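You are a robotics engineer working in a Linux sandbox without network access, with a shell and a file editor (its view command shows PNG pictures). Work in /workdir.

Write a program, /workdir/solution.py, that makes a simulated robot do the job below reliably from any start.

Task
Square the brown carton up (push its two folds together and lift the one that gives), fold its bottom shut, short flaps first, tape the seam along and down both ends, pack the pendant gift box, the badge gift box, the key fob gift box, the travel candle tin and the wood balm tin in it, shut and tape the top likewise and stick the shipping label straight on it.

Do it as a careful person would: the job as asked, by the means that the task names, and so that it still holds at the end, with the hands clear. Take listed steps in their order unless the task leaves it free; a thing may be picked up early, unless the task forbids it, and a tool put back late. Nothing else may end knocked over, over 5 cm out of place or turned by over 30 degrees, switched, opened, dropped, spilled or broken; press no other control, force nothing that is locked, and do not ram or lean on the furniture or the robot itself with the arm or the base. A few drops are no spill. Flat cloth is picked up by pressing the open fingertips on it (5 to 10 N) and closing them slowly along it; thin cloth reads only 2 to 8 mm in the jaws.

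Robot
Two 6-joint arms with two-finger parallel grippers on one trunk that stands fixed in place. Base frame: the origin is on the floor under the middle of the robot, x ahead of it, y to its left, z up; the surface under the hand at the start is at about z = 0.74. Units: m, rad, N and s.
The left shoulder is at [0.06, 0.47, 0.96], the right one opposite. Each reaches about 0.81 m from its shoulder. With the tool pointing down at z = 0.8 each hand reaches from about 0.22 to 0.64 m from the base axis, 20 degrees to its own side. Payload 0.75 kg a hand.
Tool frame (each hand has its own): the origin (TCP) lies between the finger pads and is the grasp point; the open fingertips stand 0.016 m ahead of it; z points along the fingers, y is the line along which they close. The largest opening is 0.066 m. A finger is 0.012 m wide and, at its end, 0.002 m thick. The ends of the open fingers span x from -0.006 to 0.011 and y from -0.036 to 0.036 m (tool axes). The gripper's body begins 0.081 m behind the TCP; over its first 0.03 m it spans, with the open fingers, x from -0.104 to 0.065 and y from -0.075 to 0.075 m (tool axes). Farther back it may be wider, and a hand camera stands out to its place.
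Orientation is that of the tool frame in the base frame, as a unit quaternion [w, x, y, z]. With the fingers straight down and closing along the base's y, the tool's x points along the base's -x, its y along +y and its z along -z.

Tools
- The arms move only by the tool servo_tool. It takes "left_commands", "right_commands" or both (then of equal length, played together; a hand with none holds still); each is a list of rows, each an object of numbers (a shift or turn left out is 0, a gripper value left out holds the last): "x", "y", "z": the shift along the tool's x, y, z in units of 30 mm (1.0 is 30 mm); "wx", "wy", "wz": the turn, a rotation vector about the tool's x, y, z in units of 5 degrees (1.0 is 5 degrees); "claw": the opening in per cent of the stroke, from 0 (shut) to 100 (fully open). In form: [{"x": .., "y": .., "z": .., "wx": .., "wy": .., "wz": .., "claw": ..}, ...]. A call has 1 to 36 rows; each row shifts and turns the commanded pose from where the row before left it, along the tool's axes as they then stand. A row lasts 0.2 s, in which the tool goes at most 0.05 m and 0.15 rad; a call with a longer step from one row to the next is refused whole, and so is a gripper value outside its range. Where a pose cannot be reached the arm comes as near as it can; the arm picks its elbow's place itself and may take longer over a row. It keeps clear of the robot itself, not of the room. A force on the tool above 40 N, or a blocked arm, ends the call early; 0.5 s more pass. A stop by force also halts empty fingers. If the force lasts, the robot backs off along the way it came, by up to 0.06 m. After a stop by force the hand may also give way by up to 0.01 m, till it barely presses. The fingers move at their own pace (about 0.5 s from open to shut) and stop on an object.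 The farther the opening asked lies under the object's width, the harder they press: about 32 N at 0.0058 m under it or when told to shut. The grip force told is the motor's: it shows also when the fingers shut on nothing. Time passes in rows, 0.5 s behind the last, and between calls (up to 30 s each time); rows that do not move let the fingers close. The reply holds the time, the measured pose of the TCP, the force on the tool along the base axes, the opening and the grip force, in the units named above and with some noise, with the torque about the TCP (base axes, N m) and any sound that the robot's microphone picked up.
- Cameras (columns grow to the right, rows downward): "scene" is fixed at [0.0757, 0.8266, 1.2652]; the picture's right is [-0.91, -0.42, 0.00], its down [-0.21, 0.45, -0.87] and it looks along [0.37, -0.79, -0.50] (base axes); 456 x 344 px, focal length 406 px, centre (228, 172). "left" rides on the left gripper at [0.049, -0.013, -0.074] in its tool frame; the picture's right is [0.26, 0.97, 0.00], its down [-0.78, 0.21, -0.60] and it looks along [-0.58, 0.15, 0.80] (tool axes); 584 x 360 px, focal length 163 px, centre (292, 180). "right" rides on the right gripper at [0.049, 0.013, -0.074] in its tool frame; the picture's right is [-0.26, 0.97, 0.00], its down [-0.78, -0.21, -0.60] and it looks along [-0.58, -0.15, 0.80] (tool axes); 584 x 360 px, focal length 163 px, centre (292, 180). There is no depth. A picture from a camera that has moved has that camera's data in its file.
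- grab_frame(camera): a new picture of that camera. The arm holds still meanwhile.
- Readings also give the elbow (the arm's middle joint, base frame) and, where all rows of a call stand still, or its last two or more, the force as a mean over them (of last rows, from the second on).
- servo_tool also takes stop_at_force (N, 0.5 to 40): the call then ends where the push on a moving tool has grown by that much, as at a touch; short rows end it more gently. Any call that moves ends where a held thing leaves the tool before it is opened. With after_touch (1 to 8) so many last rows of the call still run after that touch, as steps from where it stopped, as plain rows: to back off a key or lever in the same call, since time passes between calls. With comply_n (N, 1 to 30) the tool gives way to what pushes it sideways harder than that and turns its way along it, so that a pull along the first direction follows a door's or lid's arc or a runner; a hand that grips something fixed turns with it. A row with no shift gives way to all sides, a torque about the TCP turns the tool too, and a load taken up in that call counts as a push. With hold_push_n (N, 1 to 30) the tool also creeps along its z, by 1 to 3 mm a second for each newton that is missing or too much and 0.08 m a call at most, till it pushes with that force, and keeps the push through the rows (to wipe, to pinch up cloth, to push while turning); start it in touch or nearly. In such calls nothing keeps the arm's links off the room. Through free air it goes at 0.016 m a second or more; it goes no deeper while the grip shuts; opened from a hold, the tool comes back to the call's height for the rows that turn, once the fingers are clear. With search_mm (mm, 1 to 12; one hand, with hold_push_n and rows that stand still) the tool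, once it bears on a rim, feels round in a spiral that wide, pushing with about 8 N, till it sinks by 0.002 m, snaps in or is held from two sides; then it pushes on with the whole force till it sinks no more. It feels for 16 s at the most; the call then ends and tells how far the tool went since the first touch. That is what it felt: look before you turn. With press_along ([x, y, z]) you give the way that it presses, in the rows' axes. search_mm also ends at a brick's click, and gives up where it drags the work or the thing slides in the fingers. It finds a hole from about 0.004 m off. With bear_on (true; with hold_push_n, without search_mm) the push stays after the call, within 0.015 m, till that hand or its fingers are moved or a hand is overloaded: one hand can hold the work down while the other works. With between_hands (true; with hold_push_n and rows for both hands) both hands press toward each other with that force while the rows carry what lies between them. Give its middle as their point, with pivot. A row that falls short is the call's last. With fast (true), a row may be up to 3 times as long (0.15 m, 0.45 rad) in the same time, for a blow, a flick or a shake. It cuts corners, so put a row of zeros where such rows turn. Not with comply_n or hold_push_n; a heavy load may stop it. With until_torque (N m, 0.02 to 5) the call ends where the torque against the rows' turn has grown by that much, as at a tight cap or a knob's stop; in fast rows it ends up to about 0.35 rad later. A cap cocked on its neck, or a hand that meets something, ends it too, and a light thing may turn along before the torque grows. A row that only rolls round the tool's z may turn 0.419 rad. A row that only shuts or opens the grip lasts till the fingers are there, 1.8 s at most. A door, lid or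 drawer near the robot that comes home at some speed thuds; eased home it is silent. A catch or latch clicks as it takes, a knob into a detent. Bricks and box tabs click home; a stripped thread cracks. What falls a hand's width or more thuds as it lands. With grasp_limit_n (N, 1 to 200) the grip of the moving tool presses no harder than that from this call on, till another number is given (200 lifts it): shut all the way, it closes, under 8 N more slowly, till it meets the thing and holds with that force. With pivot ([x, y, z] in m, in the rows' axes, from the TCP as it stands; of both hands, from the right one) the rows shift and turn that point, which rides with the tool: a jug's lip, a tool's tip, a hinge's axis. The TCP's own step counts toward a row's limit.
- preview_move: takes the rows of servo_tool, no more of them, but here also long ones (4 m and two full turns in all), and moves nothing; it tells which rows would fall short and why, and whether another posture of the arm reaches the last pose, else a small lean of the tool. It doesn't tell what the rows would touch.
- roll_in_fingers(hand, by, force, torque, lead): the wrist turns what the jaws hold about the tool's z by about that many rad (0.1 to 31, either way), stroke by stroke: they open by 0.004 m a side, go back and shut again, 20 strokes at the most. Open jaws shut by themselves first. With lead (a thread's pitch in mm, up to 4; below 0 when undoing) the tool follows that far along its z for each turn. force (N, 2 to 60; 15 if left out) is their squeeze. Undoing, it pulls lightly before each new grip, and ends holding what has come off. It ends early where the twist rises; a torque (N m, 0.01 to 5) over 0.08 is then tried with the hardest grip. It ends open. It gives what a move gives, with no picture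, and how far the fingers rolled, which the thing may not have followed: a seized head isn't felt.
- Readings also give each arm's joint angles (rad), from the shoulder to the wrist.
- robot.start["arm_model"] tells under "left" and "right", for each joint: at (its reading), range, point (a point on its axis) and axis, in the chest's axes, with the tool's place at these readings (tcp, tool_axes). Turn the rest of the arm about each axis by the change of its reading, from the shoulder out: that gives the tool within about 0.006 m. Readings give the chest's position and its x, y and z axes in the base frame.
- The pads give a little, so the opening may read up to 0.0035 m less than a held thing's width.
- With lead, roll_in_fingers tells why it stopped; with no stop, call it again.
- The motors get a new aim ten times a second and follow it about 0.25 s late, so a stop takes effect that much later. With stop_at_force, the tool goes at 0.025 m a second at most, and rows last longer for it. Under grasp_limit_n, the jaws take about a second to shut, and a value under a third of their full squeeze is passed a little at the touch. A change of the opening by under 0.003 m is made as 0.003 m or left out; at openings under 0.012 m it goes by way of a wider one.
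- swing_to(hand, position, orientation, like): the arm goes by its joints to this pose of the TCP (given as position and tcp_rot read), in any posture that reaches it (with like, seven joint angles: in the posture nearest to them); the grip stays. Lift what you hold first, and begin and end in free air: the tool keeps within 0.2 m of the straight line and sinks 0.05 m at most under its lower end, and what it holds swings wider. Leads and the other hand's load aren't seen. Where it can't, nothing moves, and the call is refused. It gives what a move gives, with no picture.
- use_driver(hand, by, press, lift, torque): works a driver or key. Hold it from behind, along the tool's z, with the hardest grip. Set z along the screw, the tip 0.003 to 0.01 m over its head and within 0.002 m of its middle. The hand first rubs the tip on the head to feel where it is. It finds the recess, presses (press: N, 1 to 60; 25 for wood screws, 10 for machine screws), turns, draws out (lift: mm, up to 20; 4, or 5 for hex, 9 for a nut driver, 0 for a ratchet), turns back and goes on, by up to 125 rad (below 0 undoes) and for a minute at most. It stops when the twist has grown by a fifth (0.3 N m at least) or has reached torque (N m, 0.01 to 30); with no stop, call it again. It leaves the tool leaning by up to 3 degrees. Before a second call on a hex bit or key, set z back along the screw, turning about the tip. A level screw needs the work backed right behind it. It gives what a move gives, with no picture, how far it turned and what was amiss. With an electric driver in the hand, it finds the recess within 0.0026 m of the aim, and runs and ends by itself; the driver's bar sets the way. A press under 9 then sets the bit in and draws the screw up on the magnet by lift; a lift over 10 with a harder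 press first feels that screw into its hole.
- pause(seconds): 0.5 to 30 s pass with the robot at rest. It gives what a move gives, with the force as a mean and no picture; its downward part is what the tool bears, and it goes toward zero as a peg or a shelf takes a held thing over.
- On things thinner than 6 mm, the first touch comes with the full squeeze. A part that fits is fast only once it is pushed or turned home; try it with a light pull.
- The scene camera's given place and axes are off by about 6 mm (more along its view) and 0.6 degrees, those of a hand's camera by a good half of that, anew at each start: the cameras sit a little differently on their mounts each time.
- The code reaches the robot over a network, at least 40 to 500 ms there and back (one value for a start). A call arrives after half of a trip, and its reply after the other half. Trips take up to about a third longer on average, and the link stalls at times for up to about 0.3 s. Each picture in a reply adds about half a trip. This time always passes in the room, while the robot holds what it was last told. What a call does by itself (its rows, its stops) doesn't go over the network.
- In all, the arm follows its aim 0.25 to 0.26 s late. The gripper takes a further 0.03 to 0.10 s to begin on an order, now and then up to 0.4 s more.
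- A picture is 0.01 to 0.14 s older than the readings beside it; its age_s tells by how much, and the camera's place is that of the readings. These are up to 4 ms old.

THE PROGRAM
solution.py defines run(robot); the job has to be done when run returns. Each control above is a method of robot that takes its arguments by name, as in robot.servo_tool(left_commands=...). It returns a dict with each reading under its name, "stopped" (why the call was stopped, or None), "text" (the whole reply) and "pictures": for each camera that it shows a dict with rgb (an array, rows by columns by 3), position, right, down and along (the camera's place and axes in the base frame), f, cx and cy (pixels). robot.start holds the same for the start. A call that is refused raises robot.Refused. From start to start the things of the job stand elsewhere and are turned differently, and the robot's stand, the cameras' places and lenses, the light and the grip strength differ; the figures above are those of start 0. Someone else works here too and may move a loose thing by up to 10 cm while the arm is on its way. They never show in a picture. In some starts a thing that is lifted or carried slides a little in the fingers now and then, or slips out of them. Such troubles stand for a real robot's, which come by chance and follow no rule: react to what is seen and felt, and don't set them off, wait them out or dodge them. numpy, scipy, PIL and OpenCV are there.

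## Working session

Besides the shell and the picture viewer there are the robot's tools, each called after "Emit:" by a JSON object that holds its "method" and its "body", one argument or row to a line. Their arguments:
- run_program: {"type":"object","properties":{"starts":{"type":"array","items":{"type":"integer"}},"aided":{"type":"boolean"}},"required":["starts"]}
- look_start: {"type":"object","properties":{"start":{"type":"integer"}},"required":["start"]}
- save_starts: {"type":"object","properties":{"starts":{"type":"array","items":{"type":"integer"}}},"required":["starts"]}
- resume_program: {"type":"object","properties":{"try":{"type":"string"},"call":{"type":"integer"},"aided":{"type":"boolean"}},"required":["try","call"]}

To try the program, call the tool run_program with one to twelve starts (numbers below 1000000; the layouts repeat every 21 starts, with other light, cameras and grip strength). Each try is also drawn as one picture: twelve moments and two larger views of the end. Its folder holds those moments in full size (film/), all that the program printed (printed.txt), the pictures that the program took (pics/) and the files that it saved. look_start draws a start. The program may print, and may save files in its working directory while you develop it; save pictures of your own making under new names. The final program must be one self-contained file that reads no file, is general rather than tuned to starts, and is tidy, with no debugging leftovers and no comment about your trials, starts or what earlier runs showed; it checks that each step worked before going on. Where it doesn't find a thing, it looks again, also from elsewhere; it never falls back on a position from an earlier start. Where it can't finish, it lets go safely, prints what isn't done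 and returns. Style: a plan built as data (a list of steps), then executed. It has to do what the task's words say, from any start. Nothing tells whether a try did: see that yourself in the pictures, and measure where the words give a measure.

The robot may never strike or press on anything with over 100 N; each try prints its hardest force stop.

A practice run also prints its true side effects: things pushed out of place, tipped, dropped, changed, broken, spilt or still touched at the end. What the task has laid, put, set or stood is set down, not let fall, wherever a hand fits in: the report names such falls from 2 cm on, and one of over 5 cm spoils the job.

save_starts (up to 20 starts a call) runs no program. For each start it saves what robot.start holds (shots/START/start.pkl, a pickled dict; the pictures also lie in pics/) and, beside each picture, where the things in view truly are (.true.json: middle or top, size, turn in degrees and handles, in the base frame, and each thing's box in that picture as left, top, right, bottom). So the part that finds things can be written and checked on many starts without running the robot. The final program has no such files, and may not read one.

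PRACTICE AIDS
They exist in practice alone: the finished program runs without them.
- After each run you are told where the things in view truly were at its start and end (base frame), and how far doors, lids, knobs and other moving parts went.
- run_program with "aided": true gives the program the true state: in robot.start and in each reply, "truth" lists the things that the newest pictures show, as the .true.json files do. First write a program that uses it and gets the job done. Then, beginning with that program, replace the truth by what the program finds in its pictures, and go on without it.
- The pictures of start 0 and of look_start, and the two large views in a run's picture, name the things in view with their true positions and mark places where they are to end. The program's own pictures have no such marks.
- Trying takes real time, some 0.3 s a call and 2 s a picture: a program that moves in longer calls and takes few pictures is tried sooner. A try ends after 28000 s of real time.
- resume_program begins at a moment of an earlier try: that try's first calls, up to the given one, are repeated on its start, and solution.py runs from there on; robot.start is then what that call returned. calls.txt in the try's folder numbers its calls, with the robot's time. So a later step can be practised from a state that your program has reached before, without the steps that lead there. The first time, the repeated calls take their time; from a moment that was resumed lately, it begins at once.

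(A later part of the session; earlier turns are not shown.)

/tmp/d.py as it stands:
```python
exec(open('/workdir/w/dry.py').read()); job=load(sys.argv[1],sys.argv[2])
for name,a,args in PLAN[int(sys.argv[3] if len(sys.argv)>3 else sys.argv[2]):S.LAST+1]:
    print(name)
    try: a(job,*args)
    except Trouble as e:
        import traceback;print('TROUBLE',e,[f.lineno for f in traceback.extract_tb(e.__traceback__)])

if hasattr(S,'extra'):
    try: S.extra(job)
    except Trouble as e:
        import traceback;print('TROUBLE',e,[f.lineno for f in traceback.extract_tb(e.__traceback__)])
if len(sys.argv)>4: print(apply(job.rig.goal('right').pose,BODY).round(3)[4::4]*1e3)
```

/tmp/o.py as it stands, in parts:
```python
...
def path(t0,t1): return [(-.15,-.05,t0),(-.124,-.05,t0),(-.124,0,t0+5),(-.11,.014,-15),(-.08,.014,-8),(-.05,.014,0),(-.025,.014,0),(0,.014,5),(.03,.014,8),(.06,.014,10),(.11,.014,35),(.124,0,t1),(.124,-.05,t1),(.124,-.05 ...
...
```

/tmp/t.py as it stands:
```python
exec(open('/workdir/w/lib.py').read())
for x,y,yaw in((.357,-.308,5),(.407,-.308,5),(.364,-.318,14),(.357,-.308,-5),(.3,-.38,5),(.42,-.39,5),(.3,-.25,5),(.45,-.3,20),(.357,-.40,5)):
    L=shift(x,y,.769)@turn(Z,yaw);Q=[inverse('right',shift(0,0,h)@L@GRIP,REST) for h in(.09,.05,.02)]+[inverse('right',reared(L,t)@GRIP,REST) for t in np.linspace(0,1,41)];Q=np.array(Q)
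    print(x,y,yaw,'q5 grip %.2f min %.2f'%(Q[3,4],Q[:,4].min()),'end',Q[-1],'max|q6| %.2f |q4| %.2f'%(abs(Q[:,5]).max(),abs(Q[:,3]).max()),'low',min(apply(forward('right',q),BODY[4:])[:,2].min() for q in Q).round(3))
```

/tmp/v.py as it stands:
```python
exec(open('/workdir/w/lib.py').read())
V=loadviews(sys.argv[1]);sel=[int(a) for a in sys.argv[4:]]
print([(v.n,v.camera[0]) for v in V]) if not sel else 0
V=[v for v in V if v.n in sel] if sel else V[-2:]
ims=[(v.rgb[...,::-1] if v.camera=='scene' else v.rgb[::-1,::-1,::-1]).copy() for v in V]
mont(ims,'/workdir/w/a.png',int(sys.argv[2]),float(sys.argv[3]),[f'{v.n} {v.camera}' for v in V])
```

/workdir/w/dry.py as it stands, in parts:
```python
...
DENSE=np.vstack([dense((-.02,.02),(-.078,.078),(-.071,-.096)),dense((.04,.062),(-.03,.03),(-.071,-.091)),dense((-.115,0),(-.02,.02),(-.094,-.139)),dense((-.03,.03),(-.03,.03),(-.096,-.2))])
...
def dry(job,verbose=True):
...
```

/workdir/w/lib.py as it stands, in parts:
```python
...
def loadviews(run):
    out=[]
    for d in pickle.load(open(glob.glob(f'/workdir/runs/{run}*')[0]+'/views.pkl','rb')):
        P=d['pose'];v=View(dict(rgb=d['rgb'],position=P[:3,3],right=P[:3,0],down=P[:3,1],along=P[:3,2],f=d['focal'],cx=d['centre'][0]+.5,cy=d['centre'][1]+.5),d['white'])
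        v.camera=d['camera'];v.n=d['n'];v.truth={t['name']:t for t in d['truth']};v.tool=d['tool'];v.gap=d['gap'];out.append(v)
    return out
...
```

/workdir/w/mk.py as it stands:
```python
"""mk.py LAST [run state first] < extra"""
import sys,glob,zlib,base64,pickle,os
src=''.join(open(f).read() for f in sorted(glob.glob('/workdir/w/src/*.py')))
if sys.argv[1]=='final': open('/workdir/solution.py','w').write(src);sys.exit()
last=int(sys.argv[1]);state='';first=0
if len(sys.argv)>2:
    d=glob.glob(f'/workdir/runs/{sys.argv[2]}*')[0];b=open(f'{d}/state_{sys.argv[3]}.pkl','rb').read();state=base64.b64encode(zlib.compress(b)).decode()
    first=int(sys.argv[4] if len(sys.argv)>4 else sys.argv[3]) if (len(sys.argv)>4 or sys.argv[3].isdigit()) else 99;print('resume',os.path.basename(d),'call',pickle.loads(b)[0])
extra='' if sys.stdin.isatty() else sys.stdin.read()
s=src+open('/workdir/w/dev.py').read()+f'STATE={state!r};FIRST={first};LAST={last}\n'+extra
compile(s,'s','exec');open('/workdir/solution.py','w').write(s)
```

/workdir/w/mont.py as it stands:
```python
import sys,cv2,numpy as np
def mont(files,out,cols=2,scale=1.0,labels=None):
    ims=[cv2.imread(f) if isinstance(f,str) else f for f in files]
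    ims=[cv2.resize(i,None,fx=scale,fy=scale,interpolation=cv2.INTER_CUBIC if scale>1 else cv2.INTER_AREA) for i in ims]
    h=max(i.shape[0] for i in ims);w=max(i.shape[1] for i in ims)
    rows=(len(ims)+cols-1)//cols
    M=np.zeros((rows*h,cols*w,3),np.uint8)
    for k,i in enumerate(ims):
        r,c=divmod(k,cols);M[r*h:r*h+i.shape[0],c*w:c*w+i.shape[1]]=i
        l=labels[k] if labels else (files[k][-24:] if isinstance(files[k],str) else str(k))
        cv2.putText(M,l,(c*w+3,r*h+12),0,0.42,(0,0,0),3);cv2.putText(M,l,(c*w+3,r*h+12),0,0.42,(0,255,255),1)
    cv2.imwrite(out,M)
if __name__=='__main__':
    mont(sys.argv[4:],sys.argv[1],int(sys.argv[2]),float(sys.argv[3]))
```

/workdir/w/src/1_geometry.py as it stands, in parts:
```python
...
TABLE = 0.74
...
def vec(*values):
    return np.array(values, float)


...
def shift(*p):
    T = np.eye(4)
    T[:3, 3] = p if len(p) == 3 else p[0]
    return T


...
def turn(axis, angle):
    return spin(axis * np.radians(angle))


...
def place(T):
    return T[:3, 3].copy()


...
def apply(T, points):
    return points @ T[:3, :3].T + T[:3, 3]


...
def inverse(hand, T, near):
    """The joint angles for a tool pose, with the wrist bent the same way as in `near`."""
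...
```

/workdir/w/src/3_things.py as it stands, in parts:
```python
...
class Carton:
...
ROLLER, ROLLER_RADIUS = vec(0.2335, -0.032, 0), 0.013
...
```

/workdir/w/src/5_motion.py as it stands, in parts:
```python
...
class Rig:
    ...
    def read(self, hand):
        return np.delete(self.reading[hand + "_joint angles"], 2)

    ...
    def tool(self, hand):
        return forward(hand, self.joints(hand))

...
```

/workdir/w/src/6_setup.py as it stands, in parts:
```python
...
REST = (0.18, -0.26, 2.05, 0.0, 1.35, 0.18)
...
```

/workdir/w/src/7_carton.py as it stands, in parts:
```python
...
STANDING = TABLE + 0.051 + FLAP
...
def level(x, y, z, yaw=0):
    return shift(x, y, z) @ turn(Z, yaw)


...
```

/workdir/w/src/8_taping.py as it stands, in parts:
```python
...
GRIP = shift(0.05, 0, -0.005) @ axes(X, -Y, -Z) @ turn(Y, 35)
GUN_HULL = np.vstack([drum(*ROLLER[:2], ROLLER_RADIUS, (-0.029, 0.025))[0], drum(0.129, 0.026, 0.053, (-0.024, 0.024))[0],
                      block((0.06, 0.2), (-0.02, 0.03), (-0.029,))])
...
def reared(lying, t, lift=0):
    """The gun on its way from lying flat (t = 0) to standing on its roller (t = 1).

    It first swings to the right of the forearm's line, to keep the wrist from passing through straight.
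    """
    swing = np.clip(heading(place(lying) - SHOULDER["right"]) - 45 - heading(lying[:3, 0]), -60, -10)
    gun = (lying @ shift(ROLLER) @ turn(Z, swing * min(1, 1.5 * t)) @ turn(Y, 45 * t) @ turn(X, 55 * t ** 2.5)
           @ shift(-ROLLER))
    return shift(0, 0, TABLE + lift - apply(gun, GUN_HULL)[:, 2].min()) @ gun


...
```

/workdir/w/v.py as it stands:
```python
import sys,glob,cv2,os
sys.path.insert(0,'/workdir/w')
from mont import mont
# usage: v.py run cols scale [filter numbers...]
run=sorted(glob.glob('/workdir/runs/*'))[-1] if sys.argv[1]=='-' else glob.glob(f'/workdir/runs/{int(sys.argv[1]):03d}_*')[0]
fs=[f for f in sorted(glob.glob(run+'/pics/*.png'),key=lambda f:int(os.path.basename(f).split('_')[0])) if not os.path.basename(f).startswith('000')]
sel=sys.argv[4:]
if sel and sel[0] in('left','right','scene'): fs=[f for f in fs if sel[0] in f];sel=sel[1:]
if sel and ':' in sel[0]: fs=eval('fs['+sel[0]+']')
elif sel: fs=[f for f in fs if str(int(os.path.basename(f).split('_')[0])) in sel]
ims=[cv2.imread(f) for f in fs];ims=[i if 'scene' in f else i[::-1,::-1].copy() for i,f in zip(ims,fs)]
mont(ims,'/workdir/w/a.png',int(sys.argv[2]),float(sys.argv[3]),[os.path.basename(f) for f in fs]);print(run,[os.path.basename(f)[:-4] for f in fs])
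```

```bash
cd /workdir; cat > /tmp/p.py <<'EOF'
import sys;sys.path.insert(0,'/workdir/w');from rep import *
rep('8_',"swing * min(1, 1.5 * t)) @ turn(Y, 45 * t) @ turn(X, 55 * t ** 2.5)","swing * min(1, 2.5 * t)) @ turn(Y, 45 * t ** 1.3) @ turn(X, 55 * t ** 3)")
EOF
python3 /tmp/p.py; python3 /tmp/t.py; python3 w/mk.py 18 080 18 </dev/null; SKIP="box tin gun" python3 /tmp/d.py 080 18 | cut -c1-220
```

```text
0.357 -0.308 5 q5 grip 0.34 min 0.28 end [ 0.21  0.28  1.9   0.97  0.74 -2.68] max|q6| 2.68 |q4| 2.17 low 0.775
0.407 -0.308 5 q5 grip 0.26 min 0.24 end [ 0.21  0.41  1.69  0.9   0.75 -2.53] max|q6| 2.53 |q4| 2.03 low 0.775
0.364 -0.318 14 q5 grip 0.29 min 0.17 end [ 0.29  0.31  1.86  0.96  0.67 -2.57] max|q6| 2.57 |q4| 2.58 low 0.775
0.357 -0.308 -5 q5 grip 0.40 min 0.39 end [ 0.1   0.25  1.95  0.97  0.8  -2.77] max|q6| 2.77 |q4| 1.86 low 0.775
0.3 -0.38 5 q5 grip 0.48 min 0.21 end [ 0.09  0.09  2.19  1.07  0.67 -2.78] max|q6| 2.78 |q4| 2.69 low 0.775
0.42 -0.39 5 q5 grip 0.22 min 0.10 end [ 0.1   0.4   1.71  0.89  0.67 -2.45] max|q6| 2.45 |q4| 2.70 low 0.775
0.3 -0.25 5 q5 grip 0.44 min 0.41 end [ 0.31  0.2   2.03  1.    0.78 -2.79] max|q6| 2.79 |q4| 1.81 low 0.775
0.45 -0.3 20 q5 grip 0.08 min 0.05 end [ 0.34  0.58  1.41  0.77  0.72 -2.26] max|q6| 2.86 |q4| 2.61 low 0.775
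0.357 -0.4 5 q5 grip 0.36 min 0.11 end [ 0.08  0.23  1.99  1.01  0.63 -2.62] max|q6| 2.62 |q4| 2.84 low 0.775
resume 080_start14 call 498
tape the top
  line [1360, 1325, 1239] right 2 rows to [225.3 121.2 921. ] q [1.61, 0.89, 1.1, -1.38, 1.27, 0.81] slab 0.866
  line [1360, 1325, 1241] right 1 rows to [225.3 121.2 921. ] q [1.61, 0.89, 1.1, -1.38, 1.27, 0.81] slab 0.866
  line [1360, 1325, 1246] right 3 rows to [231.  115.6 921. ] q [1.6, 0.87, 1.15, -1.39, 1.25, 0.83] slab 0.866
  line [1360, 1325, 1253] right 3 rows to [225.3 121.2 921. ] q [1.61, 0.89, 1.1, -1.38, 1.27, 0.81] slab 0.866
```

Emit:
{"method": "resume_program", "body": {
  "try": "080_start14",
  "call": 498,
  "aided": true
}}

```text
start 14: the program ran to its end; ended at 1055 s after 110 calls; force stops 0; side effects: order carton front top is still touched; order gun is still touched; picture: runs/081_start14/film.png
truly, at the start (base frame, m): brown carton middle [0.425, 0.105, 0.742], turned -90.0 degrees; pendant gift box middle [0.31, 0.295, 0.753], turned -86.0 degrees; brown carton inside top [0.38, 0.105, 0.818], turned -90.0 degrees; badge gift box middle [0.315, 0.39, 0.756], turned -96.0 degrees; key fob gift box middle [0.395, 0.3, 0.751], turned -93.0 degrees; travel candle tin middle [0.405, 0.4, 0.759], turned -90.0 degrees; wood balm tin middle [0.435, -0.39, 0.752], turned -90.0 degrees; shipping label middle [0.54, 0.34, 0.815], turned -90.0 degrees; brown carton back bottom flap middle [0.336, -0.045, 0.751], turned to 0.0 degrees (shut 90.0, open 0.0); brown carton right bottom flap middle [0.34, -0.08, 0.744], turned to -0.0 degrees (shut 90.0, open 0.0); brown carton front bottom flap middle [0.336, 0.105, 0.742], turned to 0.0 degrees (shut 90.0, open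 0.0); brown carton back wall middle [0.425, -0.045, 0.751], turned to 178.0 degrees (shut 90.0, open 0.0); brown carton left bottom flap middle [0.34, 0.14, 0.748], turned to 0.0 degrees (shut 90.0, open 0.0); brown carton left wall middle [0.425, 0.14, 0.748], turned to 2.0 degrees (shut 90.0, open 0.0); brown carton back top flap middle [0.514, -0.045, 0.751], turned to 0.0 degrees (shut 90.0, open 0.0); label feeder middle [0.566, 0.34, 0.777], turned -90.0 degrees
truly, at the end (base frame, m): brown carton middle [0.481, -0.009, 0.792], turned -35.0 degrees; shipping label middle [0.54, 0.34, 0.815], turned -90.0 degrees; brown carton front top flap middle [0.459, -0.04, 0.843], turned to 90.4 degrees (shut 90.0, open 0.0); brown carton left top flap middle [0.38, -0.03, 0.836], turned to 94.6 degrees (shut 90.0, open 0.0); red tape gun middle [0.37, -0.028, 1.012], turned -49.0 degrees; brown carton back top flap middle [0.419, -0.107, 0.843], turned to 90.3 degrees (shut 90.0, open 0.0); brown carton left wall middle [0.347, -0.009, 0.792], turned to 87.5 degrees (shut 90.0, open 0.0); brown carton back wall middle [0.397, -0.138, 0.792], turned to 92.5 degrees (shut 90.0, open 0.0); label feeder middle [0.566, 0.34, 0.777], turned -90.0 degrees; leaflet middle [0.834, 0.03, 0.873], turned -90.0 degrees
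truly, parts that move: brown carton back bottom flap turns from 90 (shut) to 0 (open) degrees: 0 at the start, 0 to 90.3 on the way, 90.2 at the end; brown carton right bottom flap turns from 90 (shut) to 0 (open) degrees: -0 at the start, -0 to 91.9 on the way, 91.9 at the end; brown carton front bottom flap turns from 90 (shut) to 0 (open) degrees: 0 at the start, 0 to 0 on the way, 0 at the end; brown carton back wall turns from 90 (shut) to 0 (open) degrees: 178 at the start, 92.2 to 178 on the way, 92.5 at the end; brown carton left bottom flap turns from 90 (shut) to 0 (open) degrees: 0 at the start, 0 to 92.3 on the way, 92.2 at the end; brown carton left wall turns from 90 (shut) to 0 (open) degrees: 2 at the start, 2 to 87.8 on the way, 87.5 at the end; brown carton back top flap turns from 90 (shut) to 0 (open) degrees: 0 at the start, -41.7 to 90.6 on the way, 90.3 at the end; brown carton left top flap turns from 90 (shut) to 0 (open) degrees: 0 at the start, 0 to 172 on the way, 94.6 at the end
   G 528   c5 at 35,-147,-58 e-t -22,10,4 t-49 l-3 y14 miss 0,-10,-2 F 7,-16,-4 g23.0
   G 532   c8 at 25,-148,-54 e-t -17,7,4 t-47 l-1 y12 miss 2,-15,-4 F 3,-15,-6 g23.3
   G 534   c9 at 23,-148,-53 e-t -11,5,5 t-46 l-1 y10 miss 4,-15,-2 F -2,-9,-3 g24.0
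   G 535 f9 at 23,-148,-53 e-t -11,5,5 t-46 l-1 y10 miss 4,-15,-2 F -2,-9,-3 g24.0
    # 543 STOP stopped in row 2 (right hand): the arm was blocked; the commanded pose is now the measured one
   G 549   c3 at -3,-148,-32 e-t 1,1,1 t-52 l-3 y2 miss -3,-22,-3 F -4,-2,-7 g24.2
   G 556   c9 at -2,-149,-34 e-t -0,2,2 t-52 l-1 y3 miss -3,-23,-6 F -3,-8,-5 g24.4
   G 557 f9 at -2,-149,-34 e-t -0,2,2 t-52 l-1 y3 miss -3,-23,-6 F -3,-8,-5 g24.4
   G 566   c1 at -3,-148,-11 e-t 2,2,2 t-54 l-1 y3 miss -2,-22,-2 F 8,-22,-6 g24.5
   G 571   c5 at -5,-147,-10 e-t 1,2,3 t-53 l-1 y3 miss -2,-22,1 F 1,-16,-6 g24.8
    # 572 STOP stopped in row 1 (right hand): the arm was blocked; the commanded pose is now the measured one
   G 579 f9 at -2,-144,-10 e-t 0,2,1 t-54 l-1 y3 miss -3,-20,-2 F 2,-15,-3 g24.7
   G 589  at -1,-101,12 e-t -0,2,1 t1 l0 y3 miss -2,-1,-2 F 4,-1,7 g21.8
   G 591  at 1,-2,12 e-t 1,0,0 t0 l0 y1 miss -0,-5,-2 F 9,-1,4 g21.8
   G 604  at 3,-23,13 e-t -3,1,-1 t-0 l0 y3 miss -2,-4,-3 F 5,-0,10 g21.8
    # 605 heard: rip, rip, rip
   G 606  at 1,92,14 e-t 2,1,-1 t10 l1 y-0 miss -0,-10,-2 F -7,-3,1 g21.8
FAILED at call 607 Trouble the right arm cannot reach [0.2 0.1 1. ] ['tape:1360', 'lay_strip:1322', 'move:728', 'solve:615']
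   >> 608  c [438.8 -72.4 792. ] yaw 56.1 est-true [-14.3  14.2   0.8] -10.7 sq 87.6 wall 87.5 lt 95 ft 90 bt 90
```

View /workdir/runs/081_start14/film.png

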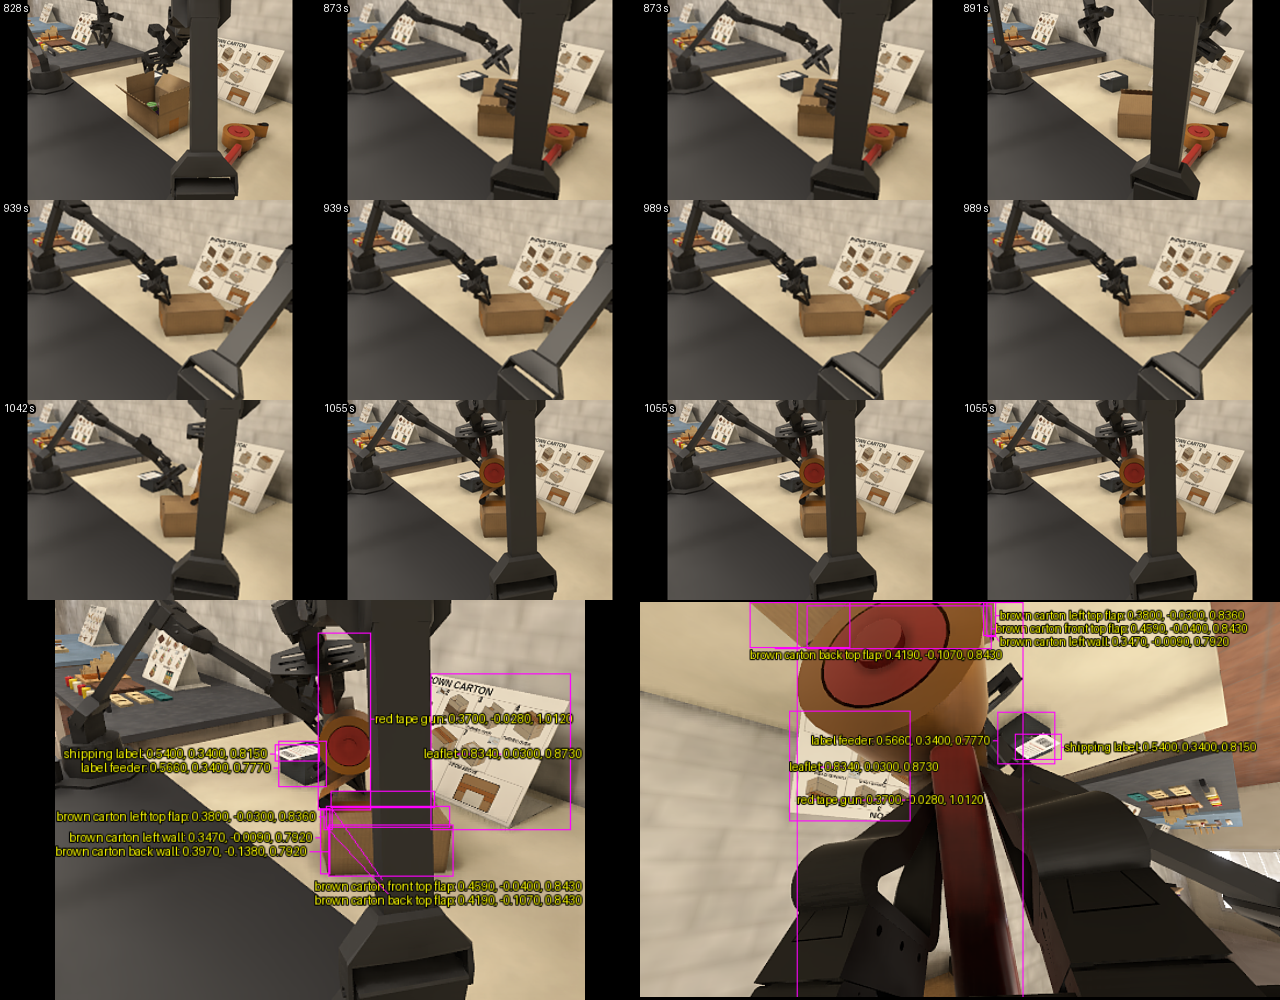

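```bash
cd /workdir; head -20 runs/081*/printed.txt | cut -c1-200; python3 /tmp/v.py 081 2 1
```

```text
   G 528   c5 at 35,-147,-58 e-t -22,10,4 t-49 l-3 y14 miss 0,-10,-2 F 7,-16,-4 g23.0
   G 532   c8 at 25,-148,-54 e-t -17,7,4 t-47 l-1 y12 miss 2,-15,-4 F 3,-15,-6 g23.3
   G 534   c9 at 23,-148,-53 e-t -11,5,5 t-46 l-1 y10 miss 4,-15,-2 F -2,-9,-3 g24.0
   G 535 f9 at 23,-148,-53 e-t -11,5,5 t-46 l-1 y10 miss 4,-15,-2 F -2,-9,-3 g24.0
    # 543 STOP stopped in row 2 (right hand): the arm was blocked; the commanded pose is now the measured one
   G 549   c3 at -3,-148,-32 e-t 1,1,1 t-52 l-3 y2 miss -3,-22,-3 F -4,-2,-7 g24.2
   G 556   c9 at -2,-149,-34 e-t -0,2,2 t-52 l-1 y3 miss -3,-23,-6 F -3,-8,-5 g24.4
   G 557 f9 at -2,-149,-34 e-t -0,2,2 t-52 l-1 y3 miss -3,-23,-6 F -3,-8,-5 g24.4
   G 566   c1 at -3,-148,-11 e-t 2,2,2 t-54 l-1 y3 miss -2,-22,-2 F 8,-22,-6 g24.5
   G 571   c5 at -5,-147,-10 e-t 1,2,3 t-53 l-1 y3 miss -2,-22,1 F 1,-16,-6 g24.8
    # 572 STOP stopped in row 1 (right hand): the arm was blocked; the commanded pose is now the measured one
   G 579 f9 at -2,-144,-10 e-t 0,2,1 t-54 l-1 y3 miss -3,-20,-2 F 2,-15,-3 g24.7
   G 589  at -1,-101,12 e-t -0,2,1 t1 l0 y3 miss -2,-1,-2 F 4,-1,7 g21.8
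   G 591  at 1,-2,12 e-t 1,0,0 t0 l0 y1 miss -0,-5,-2 F 9,-1,4 g21.8
   G 604  at 3,-23,13 e-t -3,1,-1 t-0 l0 y3 miss -2,-4,-3 F 5,-0,10 g21.8
    # 605 heard: rip, rip, rip
   G 606  at 1,92,14 e-t 2,1,-1 t10 l1 y-0 miss -0,-10,-2 F -7,-3,1 g21.8
FAILED at call 607 Trouble the right arm cannot reach [0.2 0.1 1. ] ['tape:1360', 'lay_strip:1322', 'move:728', 'solve:615']
   >> 608  c [438.8 -72.4 792. ] yaw 56.1 est-true [-14.3  14.2   0.8] -10.7 sq 87.6 wall 87.5 lt 95 ft 90 bt 90
[(504, 'r'), (506, 'r'), (510, 'r'), (514, 'r'), (518, 'r'), (528, 'r'), (532, 'r'), (534, 'r'), (535, 'r'), (538, 'r'), (549, 'r'), (556, 'r'), (557, 'r'), (560, 'r'), (566, 'r'), (571, 'r'), (579, 'r'), (583, 'r'), (589, 'r'), (591, 'r'), (598, 'r'), (604, 'r'), (606, 'r'), (608, 's')]
```

```bash
cd /workdir; cat > /tmp/t.py <<'EOF'
exec(open('/workdir/w/lib.py').read())
for v in loadviews(sys.argv[1]):
    T=v.truth;g=T.get('red tape gun',{})
    print(v.n,v.camera[0],'gun',g.get('centre'),g.get('yaw'),g.get('tilt'),'tool',(place(v.tool['right'])*1e3).round(),'L',(place(v.tool['left'])*1e3).round(),[(k[13:],t['centre'],t.get('yaw','')) for k,t in T.items() if k in('brown carton','brown carton right wall','brown carton back wall')])
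EOF
cp /tmp/t.py w/seq.py; python3 w/seq.py 081 | cut -c1-260 | head -14; python3 /tmp/v.py 081 2 1 514 518 528 549
```

```text
504 r gun [0.458, -0.281, 0.769] 14.0 0 tool [ 409. -300.  853.] L [365. -20. 860.] [('', [0.471, -0.023, 0.792], -45.0), ('back wall', [0.368, -0.137, 0.792], ''), ('right wall', [0.499, -0.159, 0.792], '')]
506 r gun [0.458, -0.281, 0.769] 14.0 0 tool [ 421. -302.  852.] L [365. -20. 860.] [('', [0.471, -0.023, 0.792], -45.0), ('back wall', [0.368, -0.137, 0.792], ''), ('right wall', [0.499, -0.159, 0.792], '')]
510 r gun [0.458, -0.279, 0.769] 13.0 0 tool [ 423. -304.  764.] L [365. -20. 860.] [('', [0.471, -0.023, 0.792], -45.0), ('back wall', [0.368, -0.137, 0.792], ''), ('right wall', [0.499, -0.159, 0.792], '')]
514 r gun [0.547, -0.24, 0.938] -17.0 66 tool [ 507. -232.  958.] L [375. -13. 860.] [('', [0.484, 0.005, 0.792], -31.0), ('back wall', [0.41, -0.13, 0.792], ''), ('right wall', [0.543, -0.12, 0.792], '')]
518 r gun [0.624, -0.288, 0.837] 127.0 92 tool [ 644. -302.  876.] L [375. -14. 860.] [('', [0.484, 0.005, 0.792], -31.0), ('back wall', [0.41, -0.13, 0.792], ''), ('right wall', [0.543, -0.12, 0.792], '')]
528 r gun [0.62, -0.276, 0.839] 119.0 93 tool [ 638. -291.  879.] L [374. -13. 859.] [('', [0.484, 0.005, 0.792], -31.0), ('back wall', [0.41, -0.13, 0.792], ''), ('right wall', [0.543, -0.12, 0.792], '')]
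532 r gun [0.62, -0.277, 0.848] 124.0 91 tool [ 639. -289.  889.] L [375. -13. 860.] [('', [0.484, 0.004, 0.792], -31.0), ('back wall', [0.409, -0.13, 0.792], ''), ('right wall', [0.542, -0.121, 0.792], '')]
534 r gun [0.621, -0.275, 0.853] 125.0 91 tool [ 638. -285.  895.] L [374. -14. 860.] [('', [0.483, 0.004, 0.792], -31.0), ('back wall', [0.408, -0.13, 0.792], ''), ('right wall', [0.541, -0.122, 0.792], '')]
535 r gun [0.621, -0.275, 0.853] 125.0 91 tool [ 638. -285.  895.] L [374. -14. 860.] [('', [0.483, 0.004, 0.792], -31.0), ('back wall', [0.408, -0.13, 0.792], ''), ('right wall', [0.541, -0.122, 0.792], '')]
538 r gun [0.624, -0.285, 0.856] 131.0 89 tool [ 646. -297.  895.] L [374. -14. 860.] [('', [0.483, 0.003, 0.792], -32.0), ('back wall', [0.408, -0.13, 0.792], ''), ('right wall', [0.541, -0.122, 0.792], '')]
549 r gun [0.621, -0.287, 0.86] 132.0 93 tool [ 642. -299.  897.] L [371. -15. 860.] [('', [0.482, -0.001, 0.792], -33.0), ('back wall', [0.403, -0.133, 0.792], ''), ('right wall', [0.536, -0.128, 0.793], '')]
556 r gun [0.62, -0.288, 0.859] 133.0 91 tool [ 641. -299.  897.] L [371. -15. 860.] [('', [0.481, -0.002, 0.792], -34.0), ('back wall', [0.401, -0.133, 0.792], ''), ('right wall', [0.534, -0.129, 0.792], '')]
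557 r gun [0.62, -0.288, 0.859] 133.0 91 tool [ 641. -299.  897.] L [371. -15. 860.] [('', [0.481, -0.002, 0.792], -34.0), ('back wall', [0.401, -0.133, 0.792], ''), ('right wall', [0.534, -0.129, 0.792], '')]
560 r gun [0.623, -0.286, 0.878] 134.0 91 tool [ 646. -298.  915.] L [371. -15. 860.] [('', [0.481, -0.002, 0.792], -34.0), ('back wall', [0.401, -0.133, 0.792], ''), ('right wall', [0.534, -0.13, 0.792], '')]
```

View /workdir/w/a.png

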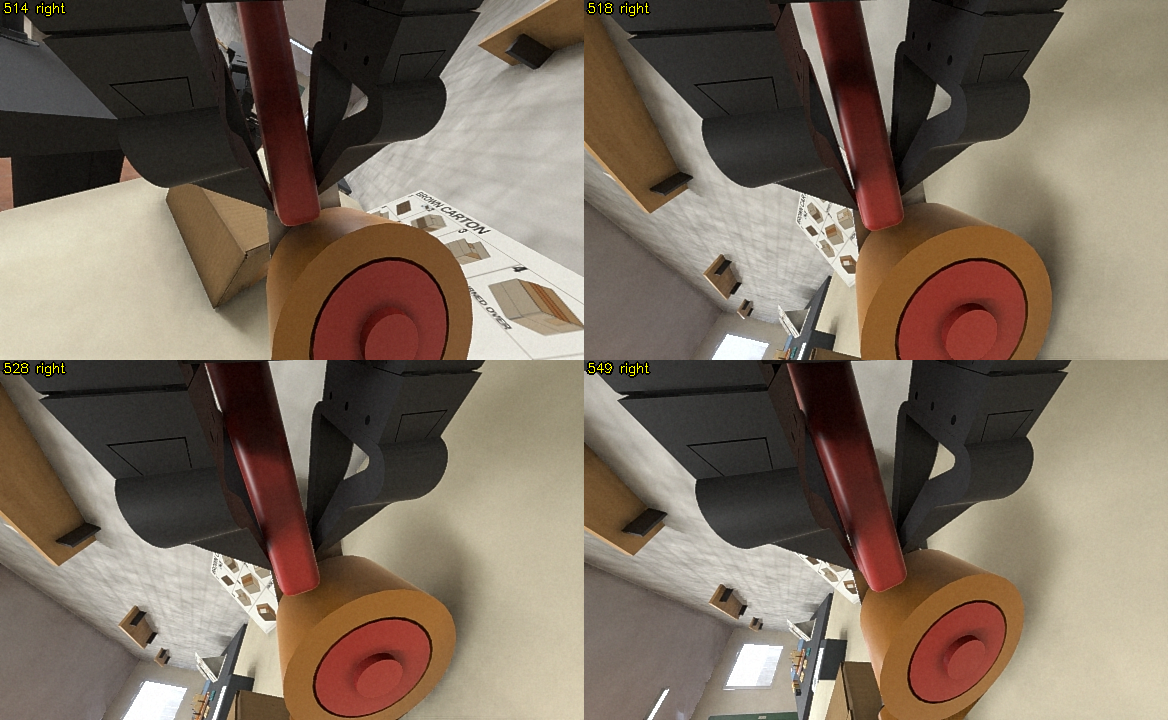

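```bash
cd /workdir; cat > /tmp/t.py <<'EOF'
exec(open('/workdir/w/dry.py').read())
C=Carton(level(.425,-.075,STANDING,46)@turn(Z,90)@turn(X,180),90);B_=type('J',(),dict(carton=C))
def gap(P):
    d=abs(apply(inv(level(.425,-.075,.83,46)),P))-vec(.079,.112,.09);return (norm(np.maximum(d,0),axis=1)+np.minimum(d.max(1),0)).min()*1e3
def rear(lying,t,sw,a,b,c,piv):
    g=lying@shift(piv)@turn(Z,sw*t**a)@shift(ROLLER-piv)@turn(Y,45*t**b)@turn(X,55*t**c)@shift(-ROLLER)
    return shift(0,0,TABLE-apply(g,GUN_HULL)[:,2].min())@g
for v in((-20,1,1,2,ROLLER),(0,1,1,2,ROLLER),(0,1,1,3,ROLLER),(-10,1,1,3,vec(.129,.026,0)),(-15,.6,1,3,vec(.129,.026,0)),(-20,1,.8,3,vec(.129,.026,0))):
  o=[]
  for x,y,yaw in((.357,-.308,5),(.407,-.308,5),(.364,-.312,14),(.357,-.36,5)):
    L=shift(x,y,.769)@turn(Z,yaw);G=[rear(L,t,*v) for t in np.linspace(0,1,41)];Q=np.array([inverse('right',g@GRIP,REST) for g in G])
    H=np.vstack([apply(g,GUN_HULL) for g in G]);low=H[H[:,2]<.768]
    o.append('q5 %.2f q6 %.1f gun %3.0f hand %3.0f balm %3.0f'%(Q[:,4].min(),Q[:,5].min(),gap(H),gap(np.vstack([apply(g@GRIP,DENSE) for g in G])),1e3*norm(low[:,:2]-vec(.551 if x<.4 else .595,-.4),axis=1).min()-23))
  print(v[:4],*o,sep=' | ')
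EOF
python3 /tmp/t.py
```

```text
(-20, 1, 1, 2) | q5 0.25 q6 -2.7 gun   9 hand  14 balm  41 | q5 0.23 q6 -2.7 gun  43 hand  -1 balm  45 | q5 0.16 q6 -2.8 gun  -4 hand  15 balm  74 | q5 0.17 q6 -2.8 gun  53 hand  58 balm  11
(0, 1, 1, 2) | q5 0.20 q6 -3.0 gun  15 hand  42 balm  47 | q5 0.20 q6 -3.0 gun  47 hand  22 balm  51 | q5 0.11 q6 -3.1 gun   2 hand  41 balm  80 | q5 0.11 q6 -3.1 gun  63 hand  87 balm  10
(0, 1, 1, 3) | q5 0.22 q6 -3.0 gun  16 hand  35 balm  47 | q5 0.20 q6 -3.0 gun  48 hand  19 balm  51 | q5 0.13 q6 -3.1 gun   2 hand  34 balm  80 | q5 0.14 q6 -3.1 gun  64 hand  80 balm   8
(-10, 1, 1, 3) | q5 0.24 q6 -2.9 gun  16 hand  30 balm  23 | q5 0.22 q6 -2.8 gun  47 hand  14 balm  27 | q5 0.15 q6 -3.0 gun   3 hand  29 balm  56 | q5 0.16 q6 -3.0 gun  64 hand  74 balm  -3
(-15, 0.6, 1, 3) | q5 0.28 q6 -2.8 gun  15 hand  24 balm  11 | q5 0.25 q6 -2.8 gun  48 hand   7 balm  15 | q5 0.19 q6 -2.9 gun   2 hand  24 balm  44 | q5 0.20 q6 -2.9 gun  64 hand  68 balm -12
(-20, 1, 0.8, 3) | q5 0.25 q6 -2.8 gun  16 hand  22 balm  -0 | q5 0.22 q6 -2.7 gun  48 hand   8 balm   3 | q5 0.15 q6 -2.8 gun   3 hand  22 balm  33 | q5 0.17 q6 -2.9 gun  64 hand  67 balm -16
```

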